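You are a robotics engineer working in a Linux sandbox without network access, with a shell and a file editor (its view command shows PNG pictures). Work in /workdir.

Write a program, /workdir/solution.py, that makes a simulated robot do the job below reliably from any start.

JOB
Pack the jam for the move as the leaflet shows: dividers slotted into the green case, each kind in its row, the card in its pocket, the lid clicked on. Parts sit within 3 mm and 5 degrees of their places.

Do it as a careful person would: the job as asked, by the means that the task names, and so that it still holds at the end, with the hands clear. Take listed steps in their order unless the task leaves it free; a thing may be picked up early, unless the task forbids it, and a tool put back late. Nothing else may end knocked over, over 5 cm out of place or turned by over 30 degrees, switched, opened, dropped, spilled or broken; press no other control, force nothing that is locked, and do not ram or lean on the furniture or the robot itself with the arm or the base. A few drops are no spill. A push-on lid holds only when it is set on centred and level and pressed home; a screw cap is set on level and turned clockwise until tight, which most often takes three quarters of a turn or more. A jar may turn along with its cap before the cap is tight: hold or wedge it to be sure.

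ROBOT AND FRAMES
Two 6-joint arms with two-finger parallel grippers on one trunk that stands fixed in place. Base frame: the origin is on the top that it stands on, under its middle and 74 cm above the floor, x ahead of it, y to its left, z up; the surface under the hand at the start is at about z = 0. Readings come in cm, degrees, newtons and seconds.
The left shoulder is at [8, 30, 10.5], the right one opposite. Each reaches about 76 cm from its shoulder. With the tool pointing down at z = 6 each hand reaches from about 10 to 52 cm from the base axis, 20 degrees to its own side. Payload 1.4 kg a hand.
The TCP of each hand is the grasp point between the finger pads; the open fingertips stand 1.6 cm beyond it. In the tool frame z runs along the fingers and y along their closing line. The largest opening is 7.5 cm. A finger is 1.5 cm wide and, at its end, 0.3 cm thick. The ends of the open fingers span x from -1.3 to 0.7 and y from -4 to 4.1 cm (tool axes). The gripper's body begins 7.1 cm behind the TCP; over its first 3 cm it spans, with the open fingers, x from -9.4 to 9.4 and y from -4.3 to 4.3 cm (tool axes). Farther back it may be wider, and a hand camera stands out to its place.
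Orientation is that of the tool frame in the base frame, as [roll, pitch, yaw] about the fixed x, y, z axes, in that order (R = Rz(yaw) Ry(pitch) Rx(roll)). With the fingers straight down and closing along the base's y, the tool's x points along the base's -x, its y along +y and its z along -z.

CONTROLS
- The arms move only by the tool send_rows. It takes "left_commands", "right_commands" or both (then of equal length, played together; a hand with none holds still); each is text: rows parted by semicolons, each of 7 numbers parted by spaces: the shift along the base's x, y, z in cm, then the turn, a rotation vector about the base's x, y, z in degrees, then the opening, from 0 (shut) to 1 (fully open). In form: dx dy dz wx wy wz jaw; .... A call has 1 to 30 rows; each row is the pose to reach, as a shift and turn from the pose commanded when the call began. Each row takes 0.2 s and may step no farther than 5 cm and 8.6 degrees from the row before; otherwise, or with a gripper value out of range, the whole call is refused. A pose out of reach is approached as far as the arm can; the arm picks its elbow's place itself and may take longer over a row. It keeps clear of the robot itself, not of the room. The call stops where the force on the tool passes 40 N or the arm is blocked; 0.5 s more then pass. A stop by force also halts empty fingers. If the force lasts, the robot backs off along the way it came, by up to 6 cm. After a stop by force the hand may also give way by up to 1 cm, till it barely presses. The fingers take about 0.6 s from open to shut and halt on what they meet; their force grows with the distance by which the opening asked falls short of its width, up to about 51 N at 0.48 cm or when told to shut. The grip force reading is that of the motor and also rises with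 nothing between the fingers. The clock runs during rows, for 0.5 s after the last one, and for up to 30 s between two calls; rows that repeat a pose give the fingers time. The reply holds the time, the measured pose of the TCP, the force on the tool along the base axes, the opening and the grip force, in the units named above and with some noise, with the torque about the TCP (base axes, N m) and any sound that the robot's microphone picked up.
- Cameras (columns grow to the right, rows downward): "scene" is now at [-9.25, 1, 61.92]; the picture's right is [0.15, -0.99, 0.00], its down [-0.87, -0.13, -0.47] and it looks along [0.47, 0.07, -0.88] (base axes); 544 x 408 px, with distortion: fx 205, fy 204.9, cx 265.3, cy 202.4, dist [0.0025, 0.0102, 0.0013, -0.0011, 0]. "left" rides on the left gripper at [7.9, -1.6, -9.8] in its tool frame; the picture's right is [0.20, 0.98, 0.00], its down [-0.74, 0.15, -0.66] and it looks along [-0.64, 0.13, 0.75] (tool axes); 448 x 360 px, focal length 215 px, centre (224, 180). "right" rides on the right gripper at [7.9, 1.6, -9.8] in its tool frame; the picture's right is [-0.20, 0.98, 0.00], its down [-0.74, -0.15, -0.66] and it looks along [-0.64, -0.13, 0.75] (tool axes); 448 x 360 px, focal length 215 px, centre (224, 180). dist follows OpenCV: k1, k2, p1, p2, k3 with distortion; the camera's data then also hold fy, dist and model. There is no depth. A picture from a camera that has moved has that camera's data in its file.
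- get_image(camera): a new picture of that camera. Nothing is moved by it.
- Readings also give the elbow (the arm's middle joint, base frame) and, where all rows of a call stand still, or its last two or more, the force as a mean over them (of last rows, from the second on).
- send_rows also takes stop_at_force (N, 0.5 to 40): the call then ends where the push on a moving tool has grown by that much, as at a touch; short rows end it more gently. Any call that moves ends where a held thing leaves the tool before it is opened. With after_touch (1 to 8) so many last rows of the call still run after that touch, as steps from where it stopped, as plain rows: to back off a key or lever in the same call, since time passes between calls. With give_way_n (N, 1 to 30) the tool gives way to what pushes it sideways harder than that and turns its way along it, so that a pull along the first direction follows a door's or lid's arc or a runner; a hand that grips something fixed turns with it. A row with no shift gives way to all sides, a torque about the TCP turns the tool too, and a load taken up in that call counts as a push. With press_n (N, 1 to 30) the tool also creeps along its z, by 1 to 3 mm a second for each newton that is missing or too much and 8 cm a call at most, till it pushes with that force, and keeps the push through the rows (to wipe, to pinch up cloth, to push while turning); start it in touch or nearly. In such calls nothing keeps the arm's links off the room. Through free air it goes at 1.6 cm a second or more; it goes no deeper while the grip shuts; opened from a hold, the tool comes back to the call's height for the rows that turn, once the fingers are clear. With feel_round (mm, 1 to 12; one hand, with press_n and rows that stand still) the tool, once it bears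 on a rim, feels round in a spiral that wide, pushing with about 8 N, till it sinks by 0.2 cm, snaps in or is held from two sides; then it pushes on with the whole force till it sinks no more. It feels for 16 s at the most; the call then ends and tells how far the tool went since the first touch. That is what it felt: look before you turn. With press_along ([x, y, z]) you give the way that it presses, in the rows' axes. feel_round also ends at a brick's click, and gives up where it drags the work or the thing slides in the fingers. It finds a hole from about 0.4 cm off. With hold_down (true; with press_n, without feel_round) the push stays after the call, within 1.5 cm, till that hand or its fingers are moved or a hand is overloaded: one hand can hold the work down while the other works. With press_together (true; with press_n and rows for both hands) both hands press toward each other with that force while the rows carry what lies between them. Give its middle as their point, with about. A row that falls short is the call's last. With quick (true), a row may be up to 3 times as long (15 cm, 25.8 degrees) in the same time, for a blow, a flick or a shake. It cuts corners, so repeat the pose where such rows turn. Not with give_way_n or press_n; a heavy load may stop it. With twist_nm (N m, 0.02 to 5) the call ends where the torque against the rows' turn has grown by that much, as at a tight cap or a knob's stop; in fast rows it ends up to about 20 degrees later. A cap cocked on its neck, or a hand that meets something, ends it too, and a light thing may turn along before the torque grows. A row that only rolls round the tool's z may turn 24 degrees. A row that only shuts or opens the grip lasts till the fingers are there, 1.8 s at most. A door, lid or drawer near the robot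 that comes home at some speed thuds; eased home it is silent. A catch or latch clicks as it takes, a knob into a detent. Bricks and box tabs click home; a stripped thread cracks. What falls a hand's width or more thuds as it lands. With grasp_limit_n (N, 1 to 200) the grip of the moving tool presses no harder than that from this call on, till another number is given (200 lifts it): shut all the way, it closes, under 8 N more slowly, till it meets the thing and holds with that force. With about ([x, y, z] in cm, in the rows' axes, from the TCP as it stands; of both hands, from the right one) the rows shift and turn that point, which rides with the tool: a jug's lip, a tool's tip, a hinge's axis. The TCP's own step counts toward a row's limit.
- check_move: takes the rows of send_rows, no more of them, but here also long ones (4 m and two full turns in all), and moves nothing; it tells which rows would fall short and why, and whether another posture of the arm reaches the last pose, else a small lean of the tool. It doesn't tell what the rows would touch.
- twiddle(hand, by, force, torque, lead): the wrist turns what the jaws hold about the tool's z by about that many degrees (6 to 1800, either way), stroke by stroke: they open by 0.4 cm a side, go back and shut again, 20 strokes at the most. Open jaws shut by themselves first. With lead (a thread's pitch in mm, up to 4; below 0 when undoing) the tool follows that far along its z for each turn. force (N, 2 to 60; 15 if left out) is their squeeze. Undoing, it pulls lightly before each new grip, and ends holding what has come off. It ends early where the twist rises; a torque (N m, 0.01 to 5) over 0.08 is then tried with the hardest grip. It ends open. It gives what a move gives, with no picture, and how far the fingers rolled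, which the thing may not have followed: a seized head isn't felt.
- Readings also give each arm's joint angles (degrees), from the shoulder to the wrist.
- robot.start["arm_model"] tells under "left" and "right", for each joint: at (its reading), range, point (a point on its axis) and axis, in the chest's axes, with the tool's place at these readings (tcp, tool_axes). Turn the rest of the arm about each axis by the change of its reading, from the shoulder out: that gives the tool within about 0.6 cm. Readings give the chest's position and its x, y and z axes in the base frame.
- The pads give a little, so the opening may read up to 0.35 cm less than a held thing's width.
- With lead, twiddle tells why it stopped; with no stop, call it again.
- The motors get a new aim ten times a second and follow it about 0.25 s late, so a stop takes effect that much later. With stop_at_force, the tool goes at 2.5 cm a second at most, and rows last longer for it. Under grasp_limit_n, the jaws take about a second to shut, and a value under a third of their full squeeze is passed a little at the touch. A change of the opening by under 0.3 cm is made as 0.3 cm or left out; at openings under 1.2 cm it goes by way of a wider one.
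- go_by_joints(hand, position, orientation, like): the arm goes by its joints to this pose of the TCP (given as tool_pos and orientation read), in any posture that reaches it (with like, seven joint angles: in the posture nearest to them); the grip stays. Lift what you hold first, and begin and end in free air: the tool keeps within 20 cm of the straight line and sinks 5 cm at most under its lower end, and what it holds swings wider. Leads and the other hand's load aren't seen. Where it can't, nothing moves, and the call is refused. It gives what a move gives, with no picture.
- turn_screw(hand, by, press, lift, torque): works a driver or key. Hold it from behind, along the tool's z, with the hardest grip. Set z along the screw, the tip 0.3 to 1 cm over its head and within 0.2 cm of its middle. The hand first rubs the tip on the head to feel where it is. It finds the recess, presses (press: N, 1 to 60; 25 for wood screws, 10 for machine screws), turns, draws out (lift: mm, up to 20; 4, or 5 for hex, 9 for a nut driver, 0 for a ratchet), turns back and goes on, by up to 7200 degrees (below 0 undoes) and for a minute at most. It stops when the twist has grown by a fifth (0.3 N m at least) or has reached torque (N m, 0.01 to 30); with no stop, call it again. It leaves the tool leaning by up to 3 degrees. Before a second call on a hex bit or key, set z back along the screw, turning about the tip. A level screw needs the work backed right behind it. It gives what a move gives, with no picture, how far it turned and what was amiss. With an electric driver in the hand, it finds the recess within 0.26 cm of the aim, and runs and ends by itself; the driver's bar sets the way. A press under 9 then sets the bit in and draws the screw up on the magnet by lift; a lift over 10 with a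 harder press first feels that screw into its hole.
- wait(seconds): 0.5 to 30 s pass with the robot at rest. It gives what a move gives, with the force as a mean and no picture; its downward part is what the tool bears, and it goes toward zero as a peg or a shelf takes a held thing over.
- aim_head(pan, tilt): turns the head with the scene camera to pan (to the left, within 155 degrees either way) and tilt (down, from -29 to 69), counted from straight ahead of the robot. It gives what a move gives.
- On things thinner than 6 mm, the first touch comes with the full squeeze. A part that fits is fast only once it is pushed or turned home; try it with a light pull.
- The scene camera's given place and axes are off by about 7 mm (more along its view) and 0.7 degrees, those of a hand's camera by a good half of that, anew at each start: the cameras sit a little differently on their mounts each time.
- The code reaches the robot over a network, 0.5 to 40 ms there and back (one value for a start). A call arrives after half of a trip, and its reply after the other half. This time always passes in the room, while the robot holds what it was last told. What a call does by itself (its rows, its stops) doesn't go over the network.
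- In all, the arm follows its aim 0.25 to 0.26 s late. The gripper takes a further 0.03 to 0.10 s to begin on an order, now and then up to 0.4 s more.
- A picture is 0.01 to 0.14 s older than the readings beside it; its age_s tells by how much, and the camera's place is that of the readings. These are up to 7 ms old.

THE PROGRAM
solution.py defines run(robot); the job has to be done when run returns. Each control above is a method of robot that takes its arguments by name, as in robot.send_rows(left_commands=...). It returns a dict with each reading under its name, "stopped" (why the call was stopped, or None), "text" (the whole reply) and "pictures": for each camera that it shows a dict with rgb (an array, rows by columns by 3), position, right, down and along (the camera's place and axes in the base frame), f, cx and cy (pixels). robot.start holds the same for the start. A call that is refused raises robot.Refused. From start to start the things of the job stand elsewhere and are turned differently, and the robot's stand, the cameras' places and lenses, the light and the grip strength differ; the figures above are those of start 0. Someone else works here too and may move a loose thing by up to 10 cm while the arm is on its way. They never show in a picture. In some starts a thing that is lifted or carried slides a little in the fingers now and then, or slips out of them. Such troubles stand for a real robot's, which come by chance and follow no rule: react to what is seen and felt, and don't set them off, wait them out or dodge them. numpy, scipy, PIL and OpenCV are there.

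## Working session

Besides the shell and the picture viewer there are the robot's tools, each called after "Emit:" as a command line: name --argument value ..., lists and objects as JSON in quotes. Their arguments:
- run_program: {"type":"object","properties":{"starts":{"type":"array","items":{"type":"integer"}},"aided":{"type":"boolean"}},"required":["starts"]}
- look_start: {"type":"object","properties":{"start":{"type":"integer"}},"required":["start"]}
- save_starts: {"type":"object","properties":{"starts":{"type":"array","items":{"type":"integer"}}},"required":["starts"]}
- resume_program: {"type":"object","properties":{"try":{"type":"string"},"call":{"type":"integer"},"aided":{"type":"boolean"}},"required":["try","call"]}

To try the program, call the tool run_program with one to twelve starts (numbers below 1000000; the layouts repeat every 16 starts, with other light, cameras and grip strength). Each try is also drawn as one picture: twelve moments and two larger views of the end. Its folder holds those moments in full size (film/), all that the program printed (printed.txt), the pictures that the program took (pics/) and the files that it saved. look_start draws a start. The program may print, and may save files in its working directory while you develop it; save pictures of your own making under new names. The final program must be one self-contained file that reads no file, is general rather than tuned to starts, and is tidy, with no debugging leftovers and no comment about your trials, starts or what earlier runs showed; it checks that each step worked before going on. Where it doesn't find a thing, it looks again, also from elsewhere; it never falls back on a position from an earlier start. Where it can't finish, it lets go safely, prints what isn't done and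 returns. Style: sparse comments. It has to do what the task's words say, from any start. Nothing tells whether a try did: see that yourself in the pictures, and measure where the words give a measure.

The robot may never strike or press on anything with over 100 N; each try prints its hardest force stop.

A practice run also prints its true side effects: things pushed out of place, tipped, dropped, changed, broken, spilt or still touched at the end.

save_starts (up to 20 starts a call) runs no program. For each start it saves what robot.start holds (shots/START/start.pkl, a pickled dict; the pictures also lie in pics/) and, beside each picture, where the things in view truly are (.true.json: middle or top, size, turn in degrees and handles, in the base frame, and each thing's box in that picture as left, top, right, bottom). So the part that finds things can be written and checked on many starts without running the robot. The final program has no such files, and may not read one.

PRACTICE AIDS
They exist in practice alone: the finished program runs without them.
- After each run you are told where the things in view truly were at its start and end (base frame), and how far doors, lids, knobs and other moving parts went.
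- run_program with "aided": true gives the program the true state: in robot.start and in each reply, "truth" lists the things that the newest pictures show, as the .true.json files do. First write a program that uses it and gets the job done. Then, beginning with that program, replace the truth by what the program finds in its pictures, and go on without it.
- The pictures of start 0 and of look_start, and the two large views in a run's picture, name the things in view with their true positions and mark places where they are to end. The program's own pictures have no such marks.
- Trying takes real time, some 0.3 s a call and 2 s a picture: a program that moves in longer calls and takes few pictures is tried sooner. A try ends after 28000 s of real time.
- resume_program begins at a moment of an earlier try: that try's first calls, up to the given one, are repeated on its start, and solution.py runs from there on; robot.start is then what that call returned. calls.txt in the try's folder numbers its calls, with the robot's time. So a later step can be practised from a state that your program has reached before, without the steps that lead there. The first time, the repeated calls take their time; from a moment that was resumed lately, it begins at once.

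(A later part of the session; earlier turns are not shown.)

```bash
cd /workdir && cat src/vis.py
```

```text
# ---------------------------------------------------------------- colours

def chroma(c):
    return np.log((c[..., 0] + 6) / (c[..., 1] + 6)), np.log((c[..., 2] + 6) / (c[..., 1] + 6))


def green(c):
    r, b = chroma(c)
    return ramp(-r, -0.04, 0.16) * ramp(b, 0.08, 0.0)


def blue(c):
    r, b = chroma(c)
    return ramp(b - r, 0.0, 0.4) * ramp(-r, -0.06, 0.04) * ramp(b, -0.04, 0.04)


def red(c):
    r, b = chroma(c)
    return ramp(r + 0.5 * b, 0.1, 0.35) * ramp(b, 0.1, 0.02)


def yellow(c):
    r, b = chroma(c)
    glare = ramp(c @ [-1, 2, -1], 22, 40) * ramp(c[..., 0], 225, 248)
    return np.maximum(ramp(-r - 0.5 * b, 0.03, 0.18) * ramp(r, -0.1, -0.02) * ramp(-b, 0.28, 0.42), glare)


def purple(c):
    r, b = chroma(c)
    return ramp(b, 0.0, 0.14) * ramp(r, -0.02, 0.07)


def pale(c):
    r, b = chroma(c)
    return ramp(b, -0.34, -0.12) * ramp(np.abs(r - 0.05), 0.3, 0.15) * ramp(b, 0.15, 0.05)


def hue(c):
    """Any change of this marks an edge."""
    return np.stack(chroma(c) + (0.5 * bright(c),), -1) * 1.5


def bright(c):
    return np.log(c.mean(-1) + 8)


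def jam(c):
    return -0.8 * np.log(c[..., 2] + 15)


def dark(c):
    return -np.log(c.max(-1) + 25)


# ---------------------------------------------------------------- pictures

class Picture:
    def __init__(self, shot):
        self.rgb = shot['rgb'].astype(np.float32)
        self.f = np.array([shot['f'], shot.get('fy', shot['f'])])
        self.centre = np.array([shot['cx'], shot['cy']]) - 0.5
        self.dist = np.array(shot.get('dist', np.zeros(5)), float)
        axes = Rotation.from_matrix(np.c_[shot['right'], shot['down'], shot['along']])
        self.T = pose(axes.as_matrix(), shot['position'])
        self.size = np.array(self.rgb.shape[1::-1])
        self.hidden = np.zeros(self.rgb.shape[:2], np.uint8)

    def distort(self, xy):
        if not self.dist.any():
            return xy
        k1, k2, p1, p2, k3 = self.dist[:5]
        x, y = xy[..., 0], xy[..., 1]
        r2 = np.minimum(x * x + y * y, 4)
        g = 1 + r2 * (k1 + r2 * (k2 + r2 * k3))
        return np.stack([x * g + 2 * p1 * x * y + p2 * (r2 + 2 * x * x),
                         y * g + 2 * p2 * x * y + p1 * (r2 + 2 * y * y)], -1)

    def project(self, points):
        """Pixels of points given in the camera's frame."""
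        return self.distort(points[..., :2] / np.maximum(points[..., 2:], 0.3)) * self.f + self.centre

    def pixels(self, points):
        return self.project(apply(inv(self.T), points))

    def rays(self, uv):
        xy = want = (uv - self.centre) / self.f
        for _ in range(8 if self.dist.any() else 0):
            xy = xy + want - self.distort(xy)
        return np.concatenate([xy, np.ones(xy.shape[:-1] + (1,))], -1)

    def on_plane(self, uv, z):
        d = self.rays(uv) @ self.T[:3, :3].T
        return self.T[:3, 3] + d * ((z - self.T[2, 3]) / np.minimum(d[..., 2], -1e-3))[..., None]

    def sample(self, uv, image=None):
        image = self.rgb if image is None else image
        grid = uv.reshape(len(uv), -1, 2).astype(np.float32)
        values = cv2.remap(image, grid, None, cv2.INTER_LINEAR, borderMode=cv2.BORDER_REPLICATE)
        return values.reshape(uv.shape[:-1] + image.shape[2:])

    def shows(self, uv, border=2):
        inside = ((uv >= border) & (uv <= self.size - 1 - border)).all(-1)
        ij = np.clip(np.rint(uv), 0, self.size - 1).astype(int)
        return inside & (self.hidden[ij[..., 1], ij[..., 0]] == 0)

    def hide(self, points, margin):
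        """Marks the convex hull of points in the camera's frame as covered."""
        hull = cv2.convexHull(np.rint(np.clip(self.project(points), -5000, 5000)).astype(np.int32))
        cv2.fillConvexPoly(self.hidden, hull, 1)
        cv2.polylines(self.hidden, [hull], True, 1, 2 * margin + 1)

    def edges(self, uv, normal, key, reach):
        """Distance along each normal to where `key` drops, and how clear that drop is."""
        reach = np.ceil(reach)
        s = np.arange(-reach - 4, reach + 4.1, 0.5)
        line = uv[:, None] + s[:, None] * normal[:, None]
        side = normal[:, None, ::-1] * [1, -1]
        profile = sum(self.sample(line + t * side) for t in (-1, 0, 1)) / 3
        value, seen = key(profile), self.shows(line, 0)
        n, i = len(s) - 16, np.arange(len(uv))
        drop = sum(value[:, 8 - k:8 - k + n] - value[:, 8 + k:8 + k + n] for k in (1, 2, 3, 4)) / 4
        drop = norm(drop) if drop.ndim == 3 else drop
        drop = drop * (seen[:, 4:4 + n] & seen[:, 12:12 + n])
        k = np.argmax(drop * (1 - 0.5 * (s[8:-8] / reach) ** 2), 1)
        # The place itself comes from the slope of the light, which blur does not shift.
        window = (profile[i[:, None], k[:, None] + np.arange(17)] / 255) ** 2.2
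        level = np.einsum('nsc,nc->ns', window, window[:, 3:6].mean(1) - window[:, 11:14].mean(1))
        slope = np.maximum(level[:, :-2] - level[:, 2:], 0)
        slope /= slope.max(1, keepdims=True) + 1e-12
        at, x = np.zeros(len(uv)), np.arange(-7, 8) * 0.5
        for _ in range(4):
            w = slope ** 2 * np.exp(-0.5 * ((x - at[:, None]) / 1.2) ** 2) + 1e-9
            at = (w * x).sum(1) / w.sum(1)
        return s[k + 8] + at, drop[i, k] * (np.abs(at) < 2.5)


class Fit:
    """Fits parameters x, zero on average with covariance `prior`, so that outlines meet edges.

    outlines(x, close) lists (key, points, normals); place(x) is the pose of the points in the camera.
    """

    def __init__(self, pic, outlines, place, prior, reaches, x=None):
        L = np.linalg.cholesky(prior)
        self.x = np.zeros(len(L)) if x is None else x
        self.cov, self.share, self.count = prior, 0.0, 0
        for reach in reaches:
            groups = [g for g in outlines(self.x, reach <= 3) if len(g[1])]
            if not groups:
                self.share, self.count = 0.0, 0
                return
            points, normals = (np.vstack([g[i] for g in groups]) for i in (1, 2))

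            def across(x):
                return (pic.project(apply(place(x), points)) * normals).sum(1)

            found = np.hstack([pic.edges(pic.project(apply(place(self.x), p)), n, key, reach)
                               for key, p, n in groups])
            want, trust = across(self.x) + found[0], ramp(found[1], 0.08, 0.3)
            for scale in (1, 0.5, 0.25, 0.2):
                now = across(self.x)
                J = np.stack([across(self.x + d) - now for d in L.T * 1e-3], 1) * 1e3
                miss = want - now
                w = trust / (1 + (miss / max(scale * reach, 0.6)) ** 2) ** 2 / max(0.9, 0.3 * reach) ** 2
                H = J.T @ (w[:, None] * J) + np.eye(len(L))
                self.x = self.x + L @ np.linalg.solve(H, J.T @ (w * miss) - np.linalg.solve(L, self.x))
            good = (trust > 0.3) & (np.abs(want - across(self.x)) < 1.1)
            self.cov, self.share, self.count = L @ np.linalg.inv(H) @ L.T, good.mean(), good.sum()


# ---------------------------------------------------------------- shapes

def picture_normals(pic, T, points, ways):
    """Pixels of edge points, the edges' normals there, and whether the edges are usable."""
    P = apply(T, points)
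    uv = pic.project(P)
    along = pic.project(P + 0.05 * ways @ T[:3, :3].T) - uv
    length = norm(along) + 1e-9
    usable = (P[:, 2] > 2) & pic.shows(uv) & (length * P[:, 2] > 0.005 * pic.f[0])
    return uv, along[:, ::-1] * [1, -1] / length[:, None], usable


class Boxes:
    """A shape of one colour, made of boxes (x0, x1, y0, y1, z0, z1)."""

    def __init__(self, boxes, key, spacing=0.5, usable=None, crease=None, close=None, clear=False, rounding=0.0):
        boxes = np.array(boxes, float) + np.tile([rounding, -rounding], 3)
        self.lo, self.hi, self.key, self.crease = boxes[:, 0::2], boxes[:, 1::2], key, crease
        self.close, self.clear, self.rounding = close or key, clear, rounding
        points, ways = [], []
        for lo, hi in zip(self.lo, self.hi):
            for way in np.eye(3):
                n = int((hi - lo) @ way / spacing) or int(close is not None)
                for u, v in ((0, 0), (0, 1), (1, 0), (1, 1)):
                    corner = u * np.roll(way, 1) + v * np.roll(way, 2)
                    points.append(lo + (hi - lo) * (corner + np.outer(np.arange(n) + 0.5, way) / max(n, 1)))
                    ways.append(np.tile(way, (n, 1)))
        points, ways = np.vstack(points), np.vstack(ways)
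        keep = usable(points) if usable else slice(None)
        self.points, self.ways = points[keep], ways[keep]

    def hits(self, T, rays):
        """Depth and face axis that camera rays meet; T is the shape's pose in the camera."""
        origin, d = inv(T)[:3, 3], rays @ T[:3, :3]
        d = np.where(np.abs(d) < 1e-9, 1e-9, d)[:, None]
        a, b = (self.lo - origin) / d, (self.hi - origin) / d
        near = np.minimum(a, b)
        t = near.max(2)
        t = np.where((t < np.maximum(a, b).min(2)) & (t > 0), t, np.inf)
        i, k = np.arange(len(rays)), t.argmin(1)
        return t[i, k], near[i, k].argmax(1)

    def depth(self, T, rays):
        return self.hits(T, rays)[0]

    def outline(self, pic, T, close):
        """Visible edges as (key, points, picture normals that point out of the key)."""
        uv, n, ok = picture_normals(pic, T, self.points, self.ways)
        z = apply(T, self.points)[:, 2]
        ok[ok] = self.depth(T, pic.rays(uv[ok])) > z[ok] - 0.03
        points, uv, n, z = self.points[ok], uv[ok], n[ok], z[ok]
        depth, face = map(np.array, zip(*[self.hits(T, pic.rays(uv + s * n)) for s in (-1.6, -0.1, 0.1, 1.6)]))
        hit = np.isfinite(depth)
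        groups = [(self.close if close else self.key, hit[1] & ~hit[2] & ~hit[3], hit[2] & ~hit[1] & ~hit[0])]
        if self.crease:
            top = (face == 2) & (np.abs(depth - z) < 0.8)
            wall = hit & (face != 2) & self.crease(points)
            groups.append((bright, top[:2].all(0) & wall[2:].all(0), top[2:].all(0) & wall[:2].all(0)))
        groups = [(key, a | b, np.where(a[:, None], n, -n)) for key, a, b in groups]
        out = np.c_[groups[0][2], -(groups[0][2] * pic.rays(uv)[:, :2]).sum(1)]
        points = points + self.rounding * (out / norm(out)[:, None]) @ T[:3, :3]
        return [(key, points[used], normals[used]) for key, used, normals in groups]


class Round:
    """A jar: cylinders (radius, z0, z1) on one axis, the last of them the cap."""

    def __init__(self, cylinders, key):
        self.radius, self.z0, self.z1 = np.array(cylinders, float).T
        self.key, self.clear = key, False

    def depth(self, T, rays):
        origin, d = inv(T)[:3, 3], rays @ T[:3, :3]
        a, b = (d[:, :2] ** 2).sum(1)[:, None] + 1e-12, (d[:, :2] @ origin[:2])[:, None]
        room = b * b - a * (origin[:2] @ origin[:2] - self.radius ** 2)
        root = np.sqrt(np.maximum(room, 0))
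        ends = [(z - origin[2]) / (d[:, 2:] + 1e-12) for z in (self.z0, self.z1)]
        near = np.maximum((-b - root) / a, np.minimum(*ends))
        far = np.minimum((-b + root) / a, np.maximum(*ends))
        return np.where((room > 0) & (near < far) & (near > 0), near, np.inf).min(1)

    def outline(self, pic, T, close):
        eye, ring = inv(T)[:3, 3], spin(2, np.arange(0, 360, 5))[:, :, 0]
        top, neck, radius = self.z1[-1], self.z0[-1], self.radius[-1]
        wall, face = ring @ eye > radius, eye[2] > top
        spread = np.degrees(np.arccos(min(radius / (norm(eye[:2]) + 1e-6), 1)))
        flanks = spin(2, np.degrees(np.arctan2(eye[1], eye[0])) + np.array([spread, -spread]))[:, :, 0]

        def edge(key, out, r, z, inward, width=0.0):
            """Edge points whose key lies toward `inward`, in a band at least `width` pixels wide."""
            points = out * r + np.multiply.outer(z, UP)
            ways = np.tile(UP, (len(out), 1)) if np.ndim(z) else np.cross(UP, out)
            uv, n, ok = picture_normals(pic, T, points, ways)
            band = (n * (uv - pic.project(apply(T, points + inward)))).sum(1)
            ok &= np.abs(band) > width
            return hue if close else key, points[ok], (n * np.sign(band)[:, None])[ok]

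        def flank(key, r, heights):
            out = np.repeat(flanks, len(heights), 0)
            return edge(key, out, r, np.tile(heights, 2), -out, 0 if spread > 30 else np.inf)

        rim = ring[wall != face]
        groups = [edge(self.key, rim, radius - 0.02, top - 0.05, -rim if face else -UP),
                  flank(self.key, radius, np.linspace(neck + 0.2, top - 0.3, 4)),
                  flank(jam, self.radius[0] - 0.02, np.linspace(1.5, neck - 0.9, 7)),
                  edge(hue, ring[wall & (eye[2] > neck - 2)], radius, neck, 1.1 * UP, 4.5)]
        return groups + [edge(hue, ring[wall & face], radius - 0.02, top - 0.05, -1.1 * UP, 4.5)] * close
```

```bash
cd /workdir && cat src/things.py src/arm.py
```

```text
# ---------------------------------------------------------------- the things of the job

FLOOR, RIM, CELL, POCKET = 0.4, 5.2, 5.9, -10.27
JAR_TOP, LID_TOP, HANDLE_TOP, LID_SEAT = 6.8, 3.24, 5.6, 4.35
RACK_FLOOR, RACK_TOP = 0.8, 2.2


def frame(inner, outer, z0, z1):
    return [(-outer, outer, inner, outer, z0, z1), (-outer, outer, -outer, -inner, z0, z1),
            (inner, outer, -outer, outer, z0, z1), (-outer, -inner, -outer, outer, z0, z1)]


def plate(length, height, key):
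    return Boxes([(-length / 2, length / 2, -0.15, 0.15, 0, height)], key, 0.35, close=hue,
                 crease=lambda p: (p[:, 2] == height) & (np.abs(p[:, 1]) > 0.1))


KINDS = {'cherry jar': red, 'peach jar': yellow, 'fig jar': purple}
SHAPES = {'case': [Boxes(frame(8.7, 8.95, 0, RIM) + frame(8.95, 9.6, 4.05, 4.33) + frame(8.95, 9.19, 4.33, 4.85)
                         + [(-8.95, 8.95, -8.95, 8.95, 0, FLOOR), (-3.6, 3.6, -10.72, -8.95, 0, 2.9)], green,
                         usable=lambda p: p[:, 2] > 0.5,
                         crease=lambda p: (np.abs(p[:, :2]).max(1) < 8.71) & (p[:, 2] > 5))],
          'rack': [Boxes([(-5, 5, -7.5, 7.5, 0, RACK_TOP)], None)],
          'white divider': [plate(17.2, 4.4, pale)], 'blue divider': [plate(17.2, 4.4, blue)],
          'card': [plate(6.4, 6.8, red)],
          'lid': [Boxes([(-3.52, 3.52, -0.8, 0.8, LID_TOP, HANDLE_TOP)], green, 0.3, close=hue, rounding=0.42),
                  Boxes([(-9.57, 9.57, -9.57, 9.57, 0, LID_TOP)], pale, usable=lambda p: p[:, 2] == LID_TOP,
                        clear=True)],
          **{name: [Round([(2.45, 0, 5.6), (2.25, 5.6, JAR_TOP)], key)] for name, key in KINDS.items()}}

# The room a thing takes: blocks of half length, half width, height and rounding of the plan.
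BULK = {'case': [(9.6, 9.6, 4.85, 0), (8.95, 8.95, RIM, 0), (3.6, 10.7, 3, 0)],
        'rack': [(5, 7.5, RACK_TOP, 0)],
        'white divider': [(8.6, 0.15, 4.4, 0)], 'blue divider': [(8.6, 0.15, 4.4, 0)],
        'card': [(3.2, 0.15, 6.8, 0)],
        'lid': [(9.6, 9.6, LID_TOP, 0), (3.5, 0.8, HANDLE_TOP, 0)],
        **dict.fromkeys(KINDS, [(0, 0, 5.7, 2.45), (0, 0, JAR_TOP, 2.25)])}
FALLEN = dict.fromkeys(KINDS, pose(spin(1, 90), (-3.4, 0, 2.45)))


def skin(block):
    """Points round the foot and the top of a block."""
    a, b, height, radius = block
    if radius:
        plan = spin(2, np.arange(0, 360, 30))[:, :, 0] * radius
    else:
        xs, ys = (np.linspace(-h, h, int(h / 1.2) + 2) for h in (a, b))
        plan = np.array([(x, y, 0) for x in xs for y in ys if x in xs[[0, -1]] or y in ys[[0, -1]]])
    return np.vstack([plan, plan + UP * height])


def distance(points, T, block):
    a, b, height, radius = block
    p = (points - T[:3, 3]) @ T[:3, :3]
    x, y, z = np.abs(p[..., 0]) - a, np.abs(p[..., 1]) - b, np.abs(p[..., 2] - height / 2) - height / 2
    plan = np.hypot(np.maximum(x, 0), np.maximum(y, 0)) + np.minimum(np.maximum(x, y), 0) - radius
    return np.hypot(np.maximum(plan, 0), np.maximum(z, 0)) + np.minimum(np.maximum(plan, z), 0)


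class Belief:
    """One Gaussian over the arms' errors and the places of the things on the table."""

    def __init__(self):
        self.x, self.P = np.zeros(0), np.zeros((0, 0))

    def add(self, mean, sigma):
        slot = len(self.x) + np.arange(len(mean))
        self.x, self.P = np.r_[self.x, mean], np.pad(self.P, (0, len(mean)))
        self.loosen(slot, sigma)
        return slot

    def loosen(self, slot, sigma):
        self.P[slot, slot] += np.square(sigma)

    def fade(self, slot, keep, sigma):
        self.x[slot] *= keep
        self.P[slot] *= keep
        self.P[:, slot] *= keep
        self.loosen(slot, np.multiply(sigma, np.sqrt(1 - keep ** 2)))

    def update(self, G, prior, fit):
        gain = self.P @ G.T @ np.linalg.inv(prior)
        self.x = self.x + gain @ fit.x
        self.P = self.P - gain @ (prior - fit.cov) @ gain.T
        self.P = (self.P + self.P.T) / 2


class Thing:
    """Rests on the table, upright or fallen, or rides at `local` on a carrier: the rack, the case or a hand."""

    def __init__(self, belief, name):
        self.belief, self.name, self.shapes, self.bulk = belief, name, SHAPES[name], BULK[name]
        self.skin, self.middle = skin(self.bulk[0]), UP * self.bulk[-1][2] / 2
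        self.slot = belief.add(np.zeros(3), np.ones(3))
        self.carrier, self.local = None, None
        self.known = self.seen = self.fallen = False

    @property
    def rest(self):
        return FALLEN[self.name] if self.fallen else np.eye(4)

    @property
    def spot(self):
        return flat(*self.belief.x[self.slot])

    @property
    def T(self):
        return self.carrier.T @ self.local if self.carrier else self.spot @ self.rest

    @property
    def xy(self):
        return apply(self.T, self.middle)[:2]

    @property
    def bottom(self):
        return apply(self.T, self.skin)[:, 2].min()

    def stand(self, spot, sigma, fallen=False):
        self.belief.fade(self.slot, 0.0, sigma)
        self.belief.x[self.slot] = spot[0, 3], spot[1, 3], heading(spot)
        self.carrier, self.known, self.fallen = None, True, fallen

    def ride(self, carrier, local):
        self.carrier, self.local, self.known = carrier, local, True

    def lose(self):
        self.stand(flat(*self.xy, heading(self.T)), (3, 3, 20))
        self.known, self.seen = False, True


# ---------------------------------------------------------------- arms

PAD = np.array([-0.05, 0, 0.85])


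class Trouble(Exception):
    pass


class Lost(Trouble):
    def __init__(self, thing, how='is not where it was'):
        super().__init__('the %s %s' % (thing.name, how))
        self.thing = thing


def fingers(points, width):
    """Points of the +y finger, given from its pad, on both fingers."""
    points = np.add(points, [0, width / 2, 0])
    return np.vstack([points, points * [1, -1, 1]])


class Arm:
    """Moves one arm. Joint angles q are as read; poses are the best guess of the true ones."""
    STIFFNESS = np.array([80, 80, 80, 10, 10, 10])
    FRICTION = np.array([0.25, 0.25, 0.3, 0.3, 0.35, 0.45])
    PLAY = np.array([0.14, 0, 0, 0, 0.06, 0.03])
    RIPPLE = np.array([0.07, 0.08, 0.1, 0.15, 0.12, 0.15])
    MOUNT = pose(Rotation.from_matrix([[-0.2028, -0.7385, -0.643], [0.9792, -0.153, -0.1332],
                                       [0, -0.6567, 0.7541]]).as_matrix(), [7.86, 1.62, -9.72])
    FINGER = np.array([(0.57, 0.28, 1.52), (0.6, 0.75, -1.23), (0.62, 2.53, -5.5), (0.62, 2.53, -7),
                       (0.32, 0.01, 1.55), (-0.98, -0.03, 0.97), (-5.67, 0.28, -4.22)])
    FINGER_SKIN = np.array([(0.45, 0.28, 1.5), (0.45, 0, 1.5), (-1, 0.35, 0.95), (0.6, 0.5, 0.2), (0.6, 0.75, -1.2),
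                            (0.6, 1.3, -2.6), (0.6, 1.9, -4), (0.6, 2.5, -5.5), (-2, 0.5, -0.2), (-3.2, 0.8, -1.5),
                            (-4.4, 1.3, -2.9), (-5.7, 1.8, -4.2), (-2.5, 2, -4.5)])
    BODY = np.array([(x, y, -8.2, 2.2) for x in (-1.5, -7) for y in (-4, 0, 4)]
                    + [(-4.4, 0, -11.5, 4.5), (-4.4, 0, -16, 4), (3, 0, -11.5, 1.5)])

    def __init__(self, world, name):
        self.world, self.name, self.belief = world, name, world.belief
        self.chain = Chain(world.robot.start['arm_model'][name])
        self.slot = self.belief.add(np.r_[np.zeros(12), 0.3, 0.15, 0.9, np.zeros(6)],
                                    np.r_[[4] * 6, [0.5] * 9, self.RIPPLE])
        self.mount = self.MOUNT
        if name == 'left':
            self.mount = np.diag([1, -1, 1, 1]) @ self.MOUNT @ np.diag([-1, 1, 1, 1])
        self.read(world.robot.start)
        self.aim, self.command, self.q_seen = self.chain.fk(self.q), self.q, self.q
        self.jaw, self.held, self.held_width, self.calibrated = 1.0, None, 0.0, False
        self.slack, self.bias, self.lift = np.zeros(6), np.zeros(6), 0.0

    def read(self, reply):
        R = Rotation.from_euler('xyz', reply[self.name + '_orientation'], degrees=True).as_matrix()
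        self.q = self.chain.ik(pose(R, reply[self.name + '_tool_pos']))
        self.width, self.force = reply[self.name + '_width'], np.array(reply[self.name + '_force'])

    # The true joint angles differ from the readings by offsets, slopes, sag and a local ripple.

    def error(self, q, x=None):
        x = self.belief.x[self.slot] if x is None else x
        T, joints = self.chain.links(q)
        reach = norm((joints - self.chain.base)[..., :2])
        mass = 0.82 * reach[..., 3] + 0.18 * norm((T[..., :3, 3] - self.chain.base)[..., :2])
        lever = np.stack([mass + 0.6 * reach[..., 1], mass - reach[..., 1], mass - reach[..., 2]], -1)
        sag = (x[..., 12:15] * lever / [40, 25, 8]) @ np.eye(6)[1:4]
        return x[..., :6] + x[..., 6:12] * (q - [0, 10, 90, 70, 0, 0]) / 60 + sag + x[..., 15:]

    def true_q(self, x=None):
        return self.q + self.error(self.q, x) - self.PLAY * self.slack

    @property
    def T(self):
        return self.chain.fk(self.true_q())

    def forward(self, q):
        return self.chain.links(q + self.error(q))

    def solve(self, T):
        q = self.chain.ik(T)
        return q - self.error(q - self.belief.x[self.slot[:6]])

    def solve_leaning(self, T, pivot, margin=1.5, most=45):
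        """Joint angles for poses T, leant outward about `pivot` (tool frame) as far as reach needs."""
        point = T[..., :3, :3] @ pivot + T[..., :3, 3]
        away = point - self.chain.base
        bearing = spin(2, np.degrees(np.arctan2(away[..., 1], away[..., 0])))[..., None, :, :]
        leans = most * np.linspace(0, 1, 16) ** 2
        R = bearing @ spin(1, -leans) @ np.swapaxes(bearing, -1, -2) @ T[..., None, :3, :3]
        q = self.solve(pose(R, point[..., None, :] - R @ pivot))
        ok = self.chain.margin(q) > margin
        first = ok.argmax(-1)
        return (np.take_along_axis(q, first[..., None, None], -2)[..., 0, :],
                np.where(ok.any(-1), leans[first], np.inf))

    def spheres(self, q, width):
        """Centres and radii for the hand, then the same for the upper arm and the forearm."""
        T, joints = self.forward(q)
        tips = fingers(self.FINGER_SKIN, width)
        hand = np.vstack([np.c_[tips, np.zeros(len(tips))], self.BODY, np.r_[self.mount[:3, 3] + [0.4, 0, -0.8], 1.9]])
        steps = np.linspace(0, 1, 5)[:, None]
        links = np.concatenate([joints[..., i:i + 1, :] * (1 - steps) + joints[..., i + 1:i + 2, :] * steps
                                for i in (0, 1)], -2)
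        return apply(T, hand[:, :3]), hand[:, 3], links, 4.5

    def clearance(self, q, width=None, ignore=(), load=None, floor=0.0):
        """Least distance of the arm and its load (points in the tool frame) from everything else."""
        hand, radii, links, thickness = self.spheres(q, self.width if width is None else width)
        if load is not None:
            hand = np.concatenate([hand, apply(self.forward(q)[0], load)], -2)
            radii = np.r_[radii, np.zeros(len(load))]
        own = norm(hand[..., None, :] - links[..., None, :4, :]).min(-1) - thickness - 1
        room = np.minimum(np.minimum(self.world.room(hand, ignore, self), own), hand[..., 2] - floor) - radii
        far = self.world.room(links[..., 3:, :], self.world.things, self) - thickness
        return np.minimum(room.min(-1), far.min(-1))

    def load(self):
        return apply(self.held.local, self.held.skin) if self.held else None

    # Motion

    def give(self, q):
        """How far the soft joints yield to each newton that the pads bear, in degrees."""
        height = (self.chain.fk(q[..., None, :] + np.eye(7, 6) * 1e-3) @ np.r_[PAD, 1])[..., 2]
        return np.degrees(np.degrees(height[..., :6] - height[..., 6:]) * 10 / self.STIFFNESS)

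    def send(self, path, lift=None):
        """Commands rows of joint angles and upward forces; returns why the robot stopped, if it did."""
        lift = np.full(len(path), self.lift) if lift is None else lift
        aims = np.clip(path + self.give(path) * lift[:, None], self.chain.lo + 0.3, self.chain.hi - 0.3)
        for chunk in np.array_split(np.arange(len(path)), -(-len(path) // 20)):
            part, poses, before = path[chunk], moved(self.chain.fk(aims[chunk]), self.bias), self.q
            rows = np.c_[gap(self.aim, poses), np.full(len(part), self.jaw)]
            text = '; '.join(' '.join('%.3f' % value for value in row) for row in rows)
            reply = self.world.robot.send_rows(**{self.name + '_commands': text})
            self.world.note(reply)
            for step in np.diff(np.vstack([before, part[:-3], self.q]), axis=0):
                self.slack = np.clip(self.slack + step / np.maximum(self.PLAY, 0.05), -1, 1)
            stop = reply['stopped'] or next((key for key in reply if 'out of reach' in key), None)
            if stop:
                self.aim, self.command, self.bias = self.chain.fk(self.q), self.q, np.zeros(6)
            else:
                self.aim, self.command = poses[-1], part[-1]
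            if self.held and ('left the tool' in (stop or '') or self.width < self.held_width - 0.6):
                raise Lost(self.drop(), 'slipped out of the fingers')
            if stop:
                return stop
        return None

    def drop(self):
        thing, self.held, self.lift = self.held, None, 0.0
        thing.lose()
        return thing

    def follow(self, waypoints, speed):
        """Eases through joint waypoints, leading each joint by its friction."""
        knots = np.vstack([self.command, waypoints])
        fine = np.linspace(0, len(knots) - 1, 30 * len(knots))
        dense = np.stack([np.interp(fine, np.arange(len(knots)), column) for column in knots.T], 1)
        poses = self.chain.fk(dense)
        steps = gap(poses[:-1], poses[1:])
        length = np.r_[0, np.cumsum(np.maximum(norm(steps[:, :3]), norm(steps[:, 3:]) / 1.8) / speed + 1e-9)]
        rows = np.arange(int(length[-1]) + 3)
        pace = np.cumsum(np.minimum(np.minimum(rows + 1, len(rows) - rows), 2.5))
        path = np.stack([np.interp(pace / pace[-1] * length[-1], length, column) for column in dense.T], 1)
        trend = path - np.vstack([self.q, self.q, self.q, path])[:len(path)]
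        return self.send(path + (self.FRICTION + self.PLAY) * np.tanh(trend / 0.1))

    def line(self, T, pivot=np.zeros(3), speed=2.0):
        """Takes `pivot` (tool frame) straight to its place at pose T, leaning only where it must."""
        start = self.T @ pose(p=pivot)
        step = gap(start, T @ pose(p=pivot))
        parts = np.linspace(0, 1, int(norm(step[:3]) + norm(step[3:]) / 5) + 2)[1:]
        poses = np.array([moved(start, step * part) for part in parts]) @ pose(p=-pivot)
        path, lean = self.solve_leaning(poses, pivot)
        if np.isinf(lean).any():
            raise Trouble('the %s arm is at the end of its reach' % self.name)
        return self.follow(path, speed)

    def settle(self, T, pivot=np.zeros(3), within=0.08, tries=4):
        """Shakes the joints free of their friction until the readings put the tool at T."""
        goal = self.solve_leaning(T, pivot)[0]
        want = self.chain.fk(goal)
        if norm(gap(self.chain.fk(self.q), want) / [1, 1, 1, 3, 3, 3]) > 0.6:
            self.line(T, pivot)
        shake = np.outer(np.linspace(0.6, 0, 6) * [1, -1, 1, -1, 1, -1], [1, 1, -1, 1, 1, 1])
        for attempt in range(tries + 1):
            now = self.chain.fk(self.q - self.PLAY * self.slack)
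            off = norm(gap(now @ pose(p=pivot), want @ pose(p=pivot)) * [1, 1, 0.6, 0.1, 0.1, 0.13])
            if off < within or attempt == tries:
                return off
            self.bias = self.bias + np.clip(0.7 * gap(now, want), -0.3, 0.3) * (attempt > 0)
            self.send(goal + shake)

    def travel(self, goal):
        """Goes to joint angles by the shortest of some lifted routes that keeps clear."""
        def lifted(q, height, pull):
            T = self.forward(q)[0]
            inward = (self.chain.base - T[:3, 3]) * [1, 1, 0]
            T = pose(p=UP * height + inward * (pull - 28 * pull / norm(inward))) @ T
            via, lean = self.solve_leaning(T, np.zeros(3), 3)
            return via if np.isfinite(lean) else q

        best, load, ignore = (-np.inf, None), self.load(), [self.held]
        ends = self.clearance(np.array([self.q, goal]), None, ignore, load, JAR_TOP)
        for height, pull in [(0, 0), (2, 0), (4, 0), (3, 0.5), (7, 0), (7, 0.5), (7, 1), (12, 0), (12, 1), (17, 1)]:
            knots = np.array([self.q, lifted(self.q, height, pull), lifted(goal, height, pull), goal])
            path = np.vstack([np.linspace(a, b, n) for a, b, n in zip(knots, knots[1:], (6, 40, 6))])
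            tips = self.forward(path)[0][:, :3, 3]
            wanted = np.minimum(2.0, np.minimum(ends[0] - 0.2 + 0.2 * norm(tips - tips[0]),
                                                ends[1] - 0.2 + 0.2 * norm(tips - tips[-1])))
            spare = (self.clearance(path, None, ignore, load, JAR_TOP) - wanted).min()
            if spare > best[0]:
                best = spare, knots
            if spare >= 0:
                break
        if best[0] < -1.2:
            raise Trouble('the %s arm has no free way' % self.name)
        self.bias = np.zeros(6)
        stop = self.follow(best[1][1:], 3.0 if self.held else 4.0)
        if stop:
            raise Trouble('the %s arm was stopped: %s' % (self.name, stop))

    def open_to(self, width):
        self.jaw = min(width / 7.5, 1.0)
        rows = '; '.join(['0 0 0 0 0 0 %.3f' % self.jaw] * 2)
        self.world.note(self.world.robot.send_rows(**{self.name + '_commands': rows}))

    def parking(self, bearing=100):
        goal = self.solve(flat(*self.chain.base[:2], bearing * self.chain.side) @ pose(DOWN, (24, 0, 14)))
        return np.clip(goal, self.chain.lo + 3, self.chain.hi - 3)

    def park(self, bearing=100):
        if np.abs(self.parking(bearing) - self.q).max() > 8:
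            self.travel(self.parking(bearing))

    # The hand camera

    def calibrate_camera(self):
        """Finds how the camera sits on its mount from the fingers' edges at three openings."""
        start, prior, x = self.mount, np.diag([0.35, 0.35, 0.5, 0.35, 0.35, 0.35]) ** 2, np.zeros(6)
        near = -self.chain.side
        for width in (7.5, 4.2, 1.6):
            self.open_to(width)
            pic = self.world.picture(self.name)
            edges = [(a, b, n, side) for a, b, n in ((0, 1, 12), (1, 2, 24)) for side in (1, -1)]
            edges += [(6, 5, 24, -near), (5, 4, 3, -near)] * (width > 3.5) + [(6, 5, 24, near)] * (width > 7)
            points, ways = [], []
            for a, b, n, side in edges:
                a, b = (self.FINGER[[a, b]] + [0, self.width / 2, 0]) * [1, side, 1]
                points.append(a + np.linspace(0.12, 0.88, n)[:, None] * (b - a))
                ways.append(np.tile((b - a) / norm(b - a) * side, (n, 1)))
            points, ways = np.vstack(points), np.vstack(ways)

            def place(y):
                return inv(start @ twist(x + y))

            fit = Fit(pic, lambda y, _: [(dark, points, picture_normals(pic, place(y), points, ways)[1])],
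                      place, prior, (25, 20, 14, 10, 5, 3, 2) if not x.any() else (6, 3, 2))
            if fit.share > 0.5:
                x, prior = x + fit.x, fit.cov + np.eye(6) * 1e-5
        self.mount = start @ twist(x)
        return x.any()

    def look(self):
        """A picture from the hand, with the gripper masked."""
        pic = self.world.picture(self.name)
        self.belief.fade(self.slot[15:], 0.9 * np.exp(-norm(self.q - self.q_seen) / 30), self.RIPPLE)
        self.q_seen, pic.T, pic.arm = self.q, self.T @ self.mount, self
        pic.hidden[283:] = 1
        F = self.FINGER
        for part in ([F[0], F[1], F[4], F[5], F[0] * [1, 0, 1], F[1] * [1, 0, 1], F[5] + [0, 0.35, 0], (-3, 0, -1.3)],
                     [F[1], F[2], F[3], F[6], F[1] * [1, 0, 1], F[3] * [1, 0, 1], (-3, 0, -1.3), (-5.7, 1.5, -5)]):
            for finger in np.split(fingers(part, self.width), 2):
                pic.hide(apply(inv(self.mount), finger), 2)
        return pic
```

```bash
cd /workdir && cat src/world.py src/survey.py
```

```text
# ---------------------------------------------------------------- finding things

class World:
    # What a thing is sought by: a colour, its height, the size of its patch, the turn it repeats at, a pass mark.
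    MARKS = {'case': (green, 3, 9, 90, 0.3), 'rack': (blue, 4, 6, 360, 0.3), 'lid': (green, 4.5, 3, 180, 0.45),
             **{name: (key, 4, 3, 360, 0.45) for name, key in KINDS.items()}}

    def __init__(self, robot):
        self.robot, self.belief, self.heard = robot, Belief(), ''
        self.arms = [Arm(self, name) for name in ('left', 'right')]
        self.case, self.rack, self.lid = (Thing(self.belief, name) for name in ('case', 'rack', 'lid'))
        self.plates = [Thing(self.belief, name) for name in ['white divider'] * 2 + ['blue divider'] * 2 + ['card']]
        for i, plate in enumerate(self.plates):
            plate.ride(self.rack, shift(0, 6 - 3 * i, RACK_FLOOR))
        self.jars = [Thing(self.belief, name) for name in KINDS for _ in range(3)]
        self.things = [self.case, self.rack, self.lid] + self.plates + self.jars
        self.leaflet, self.head, self.pocket, self.refuted = (46.0, 0.0, 70.0), np.eye(4), np.zeros(4), []

    def note(self, reply):
        self.heard += str(reply.get('heard') or '')
        for arm in self.arms:
            arm.read(reply)

    def picture(self, camera):
        return Picture(self.robot.get_image(camera=camera)['pictures'][camera])

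    def present(self):
        return [t for t in self.things if t.known and (t.carrier not in self.things or t.carrier.known)]

    def room(self, points, ignore=(), arm=None):
        """Distance of points from the table, the fixtures, the things and the other arm."""
        x, y, half = self.leaflet
        blocks = [(np.eye(4), (0, 0, 10, 5.5)), (shift(-1), (0, 0, 70, 4)),
                  (shift(x, y) @ pose(spin(1, 25)) @ shift(15), (15, half, 36, 0))]
        blocks += [(pose(p=a.chain.base), (0, 0, 10, 5)) for a in self.arms]
        blocks += [(t.T, block) for t in self.present() if t not in ignore for block in t.bulk]
        room = points[..., 2]
        for T, block in blocks:
            room = np.minimum(room, distance(points, T, block))
        for other in self.arms:
            if arm and other is not arm:
                hand, radii, links, thickness = other.spheres(other.q, other.width)
                centres = np.vstack([hand[radii > 1.5], links])
                sizes = np.r_[radii[radii > 1.5], [thickness] * len(links)]
                room = np.minimum(room, (norm(points[..., None, :] - centres) - sizes - 1).min(-1))
        return room

    def outlines(self, pic, thing, T, close=False):
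        """Edges of a thing at pose T in the camera, less those that other things cover or blur."""
        own = [t for t in self.things if t is thing or t.carrier is thing]
        others = [t for t in self.present() if t not in own and norm(t.xy - thing.xy) < 30]
        near = [(t, shape, T @ inv(thing.T) @ t.T if t in own else inv(pic.T) @ t.T)
                for t in own + others for shape in t.shapes]
        groups = []
        for _, shape, Ts in [n for n in near if n[0] in (own[1:] if thing is self.rack else [thing])]:
            for key, points, n in shape.outline(pic, Ts, close):
                P = apply(Ts, points)
                uv, free = pic.project(P), np.ones(len(P), bool)
                rays = pic.rays(np.vstack([uv - 2.5 * n, uv + 2.5 * n]))
                for _, other, To in near:
                    if other is not shape or To is not Ts:
                        depth = other.depth(To, rays).reshape(2, -1).min(0)
                        free &= other.clear | (depth > (1e9 if other.key is key else P[:, 2] - 0.05))
                groups.append((key, apply(inv(T), P[free]), n[free]))
        return groups

    def measure(self, pic, thing, reaches=(8, 4, 2, 2), start=None):
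        """Fits a thing on the table in a hand's picture; returns the fit and a way to accept it."""
        arm, belief = pic.arm, self.belief
        x = belief.x[arm.slot]
        camera = arm.T @ arm.mount
        G = np.zeros((9, len(belief.x)))
        G[:6, arm.slot] = gap(camera, arm.chain.fk(arm.true_q(x + np.eye(len(x)) * 1e-3)) @ arm.mount).T * 1e3
        G[6:, thing.slot] = np.eye(3)
        prior = G @ belief.P @ G.T + np.diag([0.03] * 3 + [0.2, 0.2, 0.08] + [0.01] * 3) ** 2
        at = belief.x[thing.slot]

        def place(y):
            return inv(moved(camera, y[:6])) @ flat(*(at + y[6:])) @ thing.rest

        def accept():
            belief.update(G, prior, fit)
            pic.T = arm.T @ arm.mount

        first = None if start is None else np.r_[np.zeros(6), start[:2, 3] - at[:2], wrap(heading(start) - at[2])]
        fit = Fit(pic, lambda y, close: self.outlines(pic, thing, place(y), close), place, prior, reaches, first)
        return fit, accept

    def refit(self, pic, thing, pivot, sigma, reaches=(8, 4, 2, 2), guess=np.zeros(6)):
        """Fits a thing on its carrier, free to shift and to turn about `pivot` in its own axes."""
        start = inv(pic.T) @ thing.T

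        def change(y):
            return pose(p=pivot) @ twist(guess + y) @ pose(p=-pivot)

        fit = Fit(pic, lambda y, close: self.outlines(pic, thing, start @ change(y), close),
                  lambda y: start @ change(y), np.diag(np.square(sigma)), reaches)
        return fit, thing.local @ change(fit.x)

    def search(self, pic, thing, around, span, step, turns, least=12):
        """The spot near `around` where the thing's colour best stops at its outline, and a score."""
        offsets = np.arange(-span, span + 1e-6, step)
        grid = np.stack(np.meshgrid(offsets, offsets, [0]), -1).reshape(-1, 1, 3)
        margin = int(np.ceil(0.6 * step * pic.f[0] / norm(around[:3, 3] + 4 * UP - pic.T[:3, 3])))
        disc = cv2.getStructuringElement(cv2.MORPH_ELLIPSE, (2 * margin + 1,) * 2)
        best, images = (-1.0, around), {}
        for turn in turns:
            spot = around @ flat(0, 0, turn)
            T = spot @ thing.rest
            total, count = np.zeros(len(grid)), np.zeros(len(grid))
            for key, points, n in self.outlines(pic, thing, inv(pic.T) @ T):
                if key in (bright, hue) or not len(points):
                    continue
                if key not in images:
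                    image = cv2.GaussianBlur(key(pic.rgb).astype(np.float32), (0, 0), 0.3 * margin)
                    images[key] = cv2.dilate(image, disc), image
                P = apply(T, points)
                edge = pic.pixels(P + grid)
                outside = pic.pixels(pic.on_plane(pic.pixels(P) + (margin + 1.5) * n, P[:, 2]) + grid)
                seen = pic.shows(edge) & pic.shows(outside)
                total += ((pic.sample(edge, images[key][0]) - pic.sample(outside, images[key][1])) * seen).sum(1)
                count += seen.sum(1)
            score = total / np.maximum(count, max(0.8 * count[len(grid) // 2], least))
            if score.max() > best[0]:
                best = score.max(), pose(p=grid[score.argmax(), 0]) @ spot
        return best

    # The scene camera

    def scene_pictures(self):
        pictures = []
        for pan in (50, -50, 0):
            self.note(self.robot.aim_head(pan=pan, tilt=58))
            pictures.append(self.picture('scene'))
            pictures[-1].T = pictures[-1].T @ self.head
            self.mask_arms(pictures[-1])
        return pictures

    def mask_arms(self, pic):
        cube = np.array([(x, y, z) for x in (-1, 1) for y in (-1, 1) for z in (-1, 1)]) * 0.75
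        pieces = [([UP * 2], 5), ([UP * 2, (-10, 0, 35)], 2.5)]
        for arm in self.arms:
            hand, radii, links, thickness = arm.spheres(arm.q, arm.width)
            pieces += [([arm.chain.base + UP * 3, links[0]], thickness), (links[:5], thickness),
                       (links[5:], thickness), ([links[-1], hand[radii.argmax()]], thickness), (hand, 2)]
        for centres, radius in pieces:
            points = apply(inv(pic.T), (np.array(centres)[:, None] + cube * radius).reshape(-1, 3))
            if points[:, 2].min() > 3:
                pic.hide(points, 1)

    def table_grid(self, step):
        x, y = np.meshgrid(np.arange(-6, 70, step), np.arange(-78, 78, step), indexing='ij')
        return np.stack([x, y, 0 * x], -1)

    def plan_view(self, pictures, key, grid):
        """A colour at the grid's points: the mean of the pictures that show them, else nan."""
        total = count = 0
        for pic in pictures:
            uv = pic.pixels(grid)
            seen = pic.shows(uv)
            total, count = total + key(pic.sample(uv)) * seen, count + seen
        return np.where(count > 0, total / np.maximum(count, 1), np.nan)

    def find_leaflet(self, pictures):
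        """Its foot is a straight step from the table's wood to pale card."""
        grid = self.table_grid(0.5)
        wood = np.nan_to_num(self.plan_view(pictures, lambda c: ramp(chroma(c)[1], -0.13, -0.22), grid), nan=0.5)
        across = cv2.blur(wood, (80, 1))
        step = cv2.blur(np.roll(across, 3, 0) - np.roll(across, -3, 0), (1, 3))
        i, j = np.unravel_index(np.where(grid[..., 0] > 35, step, -1).argmax(), step.shape)
        self.leaflet = grid[i, j, 0] - 0.5, grid[i, j, 1], 24.0

    def behind_leaflet(self, pic, points):
        x, y, half = self.leaflet
        foot = pic.on_plane(pic.pixels(points), 0.0)
        return (points[..., 0] > x - 2) & (np.abs(points[..., 1] - y) < half - 3 + 0.15 * (foot[..., 0] - x))

    def seeds(self, pictures, key, height, size):
        grid = self.table_grid(0.5) + UP * height
        amount = np.nan_to_num(self.plan_view(pictures, key, grid)) * ~self.behind_leaflet(pictures[-1], grid)
        amount = cv2.GaussianBlur(amount, (0, 0), size)
        for _ in range(3):
            point = grid.reshape(-1, 3)[amount.argmax()]
            amount *= norm(grid - point) > 8
            yield point[:2]

    def without_known(self, pictures):
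        """The pictures with everything masked that has been accounted for."""
        pictures = [copy.deepcopy(pic) for pic in pictures]
        for pic in pictures:
            for thing in self.present():
                points = apply(inv(pic.T) @ thing.T, np.vstack([skin(block) for block in thing.bulk]))
                if points[:, 2].min() > 10 and thing is not self.rack:
                    pic.hide(points, 1)
        return pictures

    def best_view(self, pictures, thing):
        views = [p.pixels(apply(thing.T, thing.skin)) for p in pictures]
        return pictures[np.argmax([p.shows(uv, 10).sum() - norm(uv - p.centre).mean() / 300
                                   for p, uv in zip(pictures, views)])]

    def hidden(self, pictures, thing):
        pic = self.best_view(pictures, thing)
        return pic.shows(pic.pixels(apply(thing.T, thing.skin))).mean() < 0.9

    def gone(self, pictures, thing):
        pic = self.best_view(pictures, thing)
        score = self.search(pic, thing, thing.spot, 1.5, 0.3, (-3, 0, 3))[0]
        return score < self.MARKS[thing.name][-1] and not self.hidden(pictures, thing)

    def seek(self, pictures, thing):
        """Finds a thing where its colour shows, or near where it was last."""
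        key, height, size, period, enough = self.MARKS[thing.name]
        last, turns, best = thing.spot, np.arange(0, period, 7.5), (enough, None, False)
        pictures = self.without_known(pictures)
        seeds = list(self.seeds(pictures, key, height, size))
        if thing.seen:
            seeds += [last[:2, 3] + (x, y) for x in (-8, 0, 8) for y in (-8, 0, 8)]
            turns = heading(last) + np.arange(-45, 46, 7.5) if thing in (self.case, self.rack) else turns
        for fallen in (False, True)[:1 + (thing.seen and thing.name in FALLEN)]:
            for seed in seeds:
                thing.stand(flat(*seed), (1, 1, 4), fallen)
                pic, round_ = self.best_view(pictures, thing), thing in self.jars and not fallen
                spot = self.search(pic, thing, thing.spot, 4.2, 0.6, [0] if round_ else turns, 30)[1]
                score, spot = self.search(pic, thing, spot, 0.9, 0.3, [0] if round_ else np.arange(-6, 7, 2), 30)
                ends = apply(spot @ thing.rest, [(0, 0, 0), 2 * thing.middle])
                score -= 0.15 * sum(norm(ends - wrong).max() < 2 for wrong in self.refuted)
                if score > best[0]:
                    best = score, spot @ flat(*self.scene_fit(pic, thing, spot).x), fallen
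        thing.stand(last if best[1] is None else best[1], (0.7, 0.7, 3), best[2])
        thing.known = best[1] is not None
        thing.seen |= thing.known
        return best[0]

    def scene_fit(self, pic, thing, spot):
        def place(y):
            return inv(pic.T) @ spot @ flat(*y) @ thing.rest

        return Fit(pic, lambda y, _: self.outlines(pic, thing, place(y)), place, np.diag([0.3, 0.3, 16]), (3, 2))

    def pocket_evidence(self, pic):
        """For each side of the case, how much green shows where a pocket would stand out."""
        pocket = np.array([(x, y, z) for x in range(-3, 4) for y, z in ((-10.6, 2.8), (-10.5, 1.5), (-10.2, 2.9))])
        T, evidence = inv(pic.T) @ self.case.T, np.zeros(4)
        for side in range(4):
            uv = pic.project(apply(T @ flat(0, 0, 90 * side), pocket))
            bare = np.isinf(self.case.shapes[0].depth(T @ flat(0, 0, 90 * side + 180), pic.rays(uv)))
            evidence[side] = ((green(pic.sample(uv[:, None])[:, 0]) - 0.55) * (bare & pic.shows(uv))).sum()
        return evidence

    def turn_to_pocket(self, evidence):
        self.pocket = self.pocket + evidence
        self.belief.x[self.case.slot[2]] += 90 * self.pocket.argmax()
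        self.pocket = np.roll(self.pocket, -self.pocket.argmax())

    def calibrate_head(self, pictures):
        """How the scene camera sits on the head, from the case as the hands have measured it."""
        x, prior = np.zeros(6), np.diag([0.7, 0.7, 1.2, 0.7, 0.7, 0.7]) ** 2
        for pic in pictures:
            def place(y):
                return inv(pic.T @ twist(x + y)) @ self.case.T

            fit = Fit(pic, lambda y, _: self.outlines(pic, self.case, place(y)), place, prior, (10, 6, 3, 2))
            if fit.share > 0.5:
                x, prior = x + fit.x, fit.cov + np.diag([0.1] * 3 + [0.15] * 3) ** 2
        return twist(x)

    def cap_scores(self, pic, key, grid):
        """How much each point looks like the middle of a cap that ends on its far side."""
        image = key(pic.rgb).astype(np.float32)
        away = (grid - pic.T[:3, 3]) * [1, 1, 0]
        away /= norm(away)[..., None] + 1e-6
        side = np.cross(UP, away)

        def ring(radius, angles):
            uv = [pic.pixels(grid + radius * (np.cos(a) * away + np.sin(a) * side)) for a in np.radians(angles)]
            seen = np.array([pic.shows(u) for u in uv])
            total = (np.array([pic.sample(u, image) for u in uv]) * seen).sum(0)
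            return total / np.maximum(seen.sum(0), 1), seen.mean(0)

        inside, seen = ring(1.65, range(0, 360, 30))
        outside, seen_outside = ring(2.85, range(-100, 101, 25))
        return (0.8 * inside + 0.2 * ring(0, [0])[0] - outside) * (seen > 0.7) * (seen_outside > 0.6)

    def find_jars(self, pictures):
        grid = self.table_grid(0.4) + UP * JAR_TOP
        allowed = ~self.behind_leaflet(pictures[-1], grid)
        for thing in [self.case] + self.plates:
            if thing in self.present():
                allowed &= distance(grid - UP * 4.5, thing.T, thing.bulk[0]) > 1.5
        for name, key in KINDS.items():
            score = np.max([self.cap_scores(pic, key, grid) for pic in pictures], 0) * allowed
            for jar in sorted((j for j in self.jars if j.name == name and not j.carrier), key=lambda j: not j.seen):
                if not jar.seen and score.max() > 0.75:
                    jar.stand(flat(*grid.reshape(-1, 3)[score.argmax(), :2]), (0.8, 0.8, 1))
                    jar.seen = True
                away = norm(grid[..., :2] - jar.xy)
                if jar.known and (jar.fallen or not self.hidden(pictures, jar) and (score * (away < 2)).max() < 0.5):
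                    jar.lose()
                score *= (away > 4.4) | (not jar.known)

    def find_case(self, pictures):
        self.seek(pictures, self.case)
        if self.case.known:
            self.turn_to_pocket(sum(self.pocket_evidence(pic) for pic in pictures))

    def survey(self, pictures):
        """Checks the things that are known and seeks the others."""
        stocked = any(plate.carrier is self.rack for plate in self.plates)
        for thing in [self.case] + [self.rack] * stocked + [self.lid] * (not self.lid.carrier):
            if thing.known and self.gone(pictures, thing):
                thing.lose()
            if not thing.known:
                self.seek(pictures, thing)
        self.find_jars(pictures)
        for thing in self.jars:
            if thing.seen and not thing.known:
                self.seek(pictures, thing)
```

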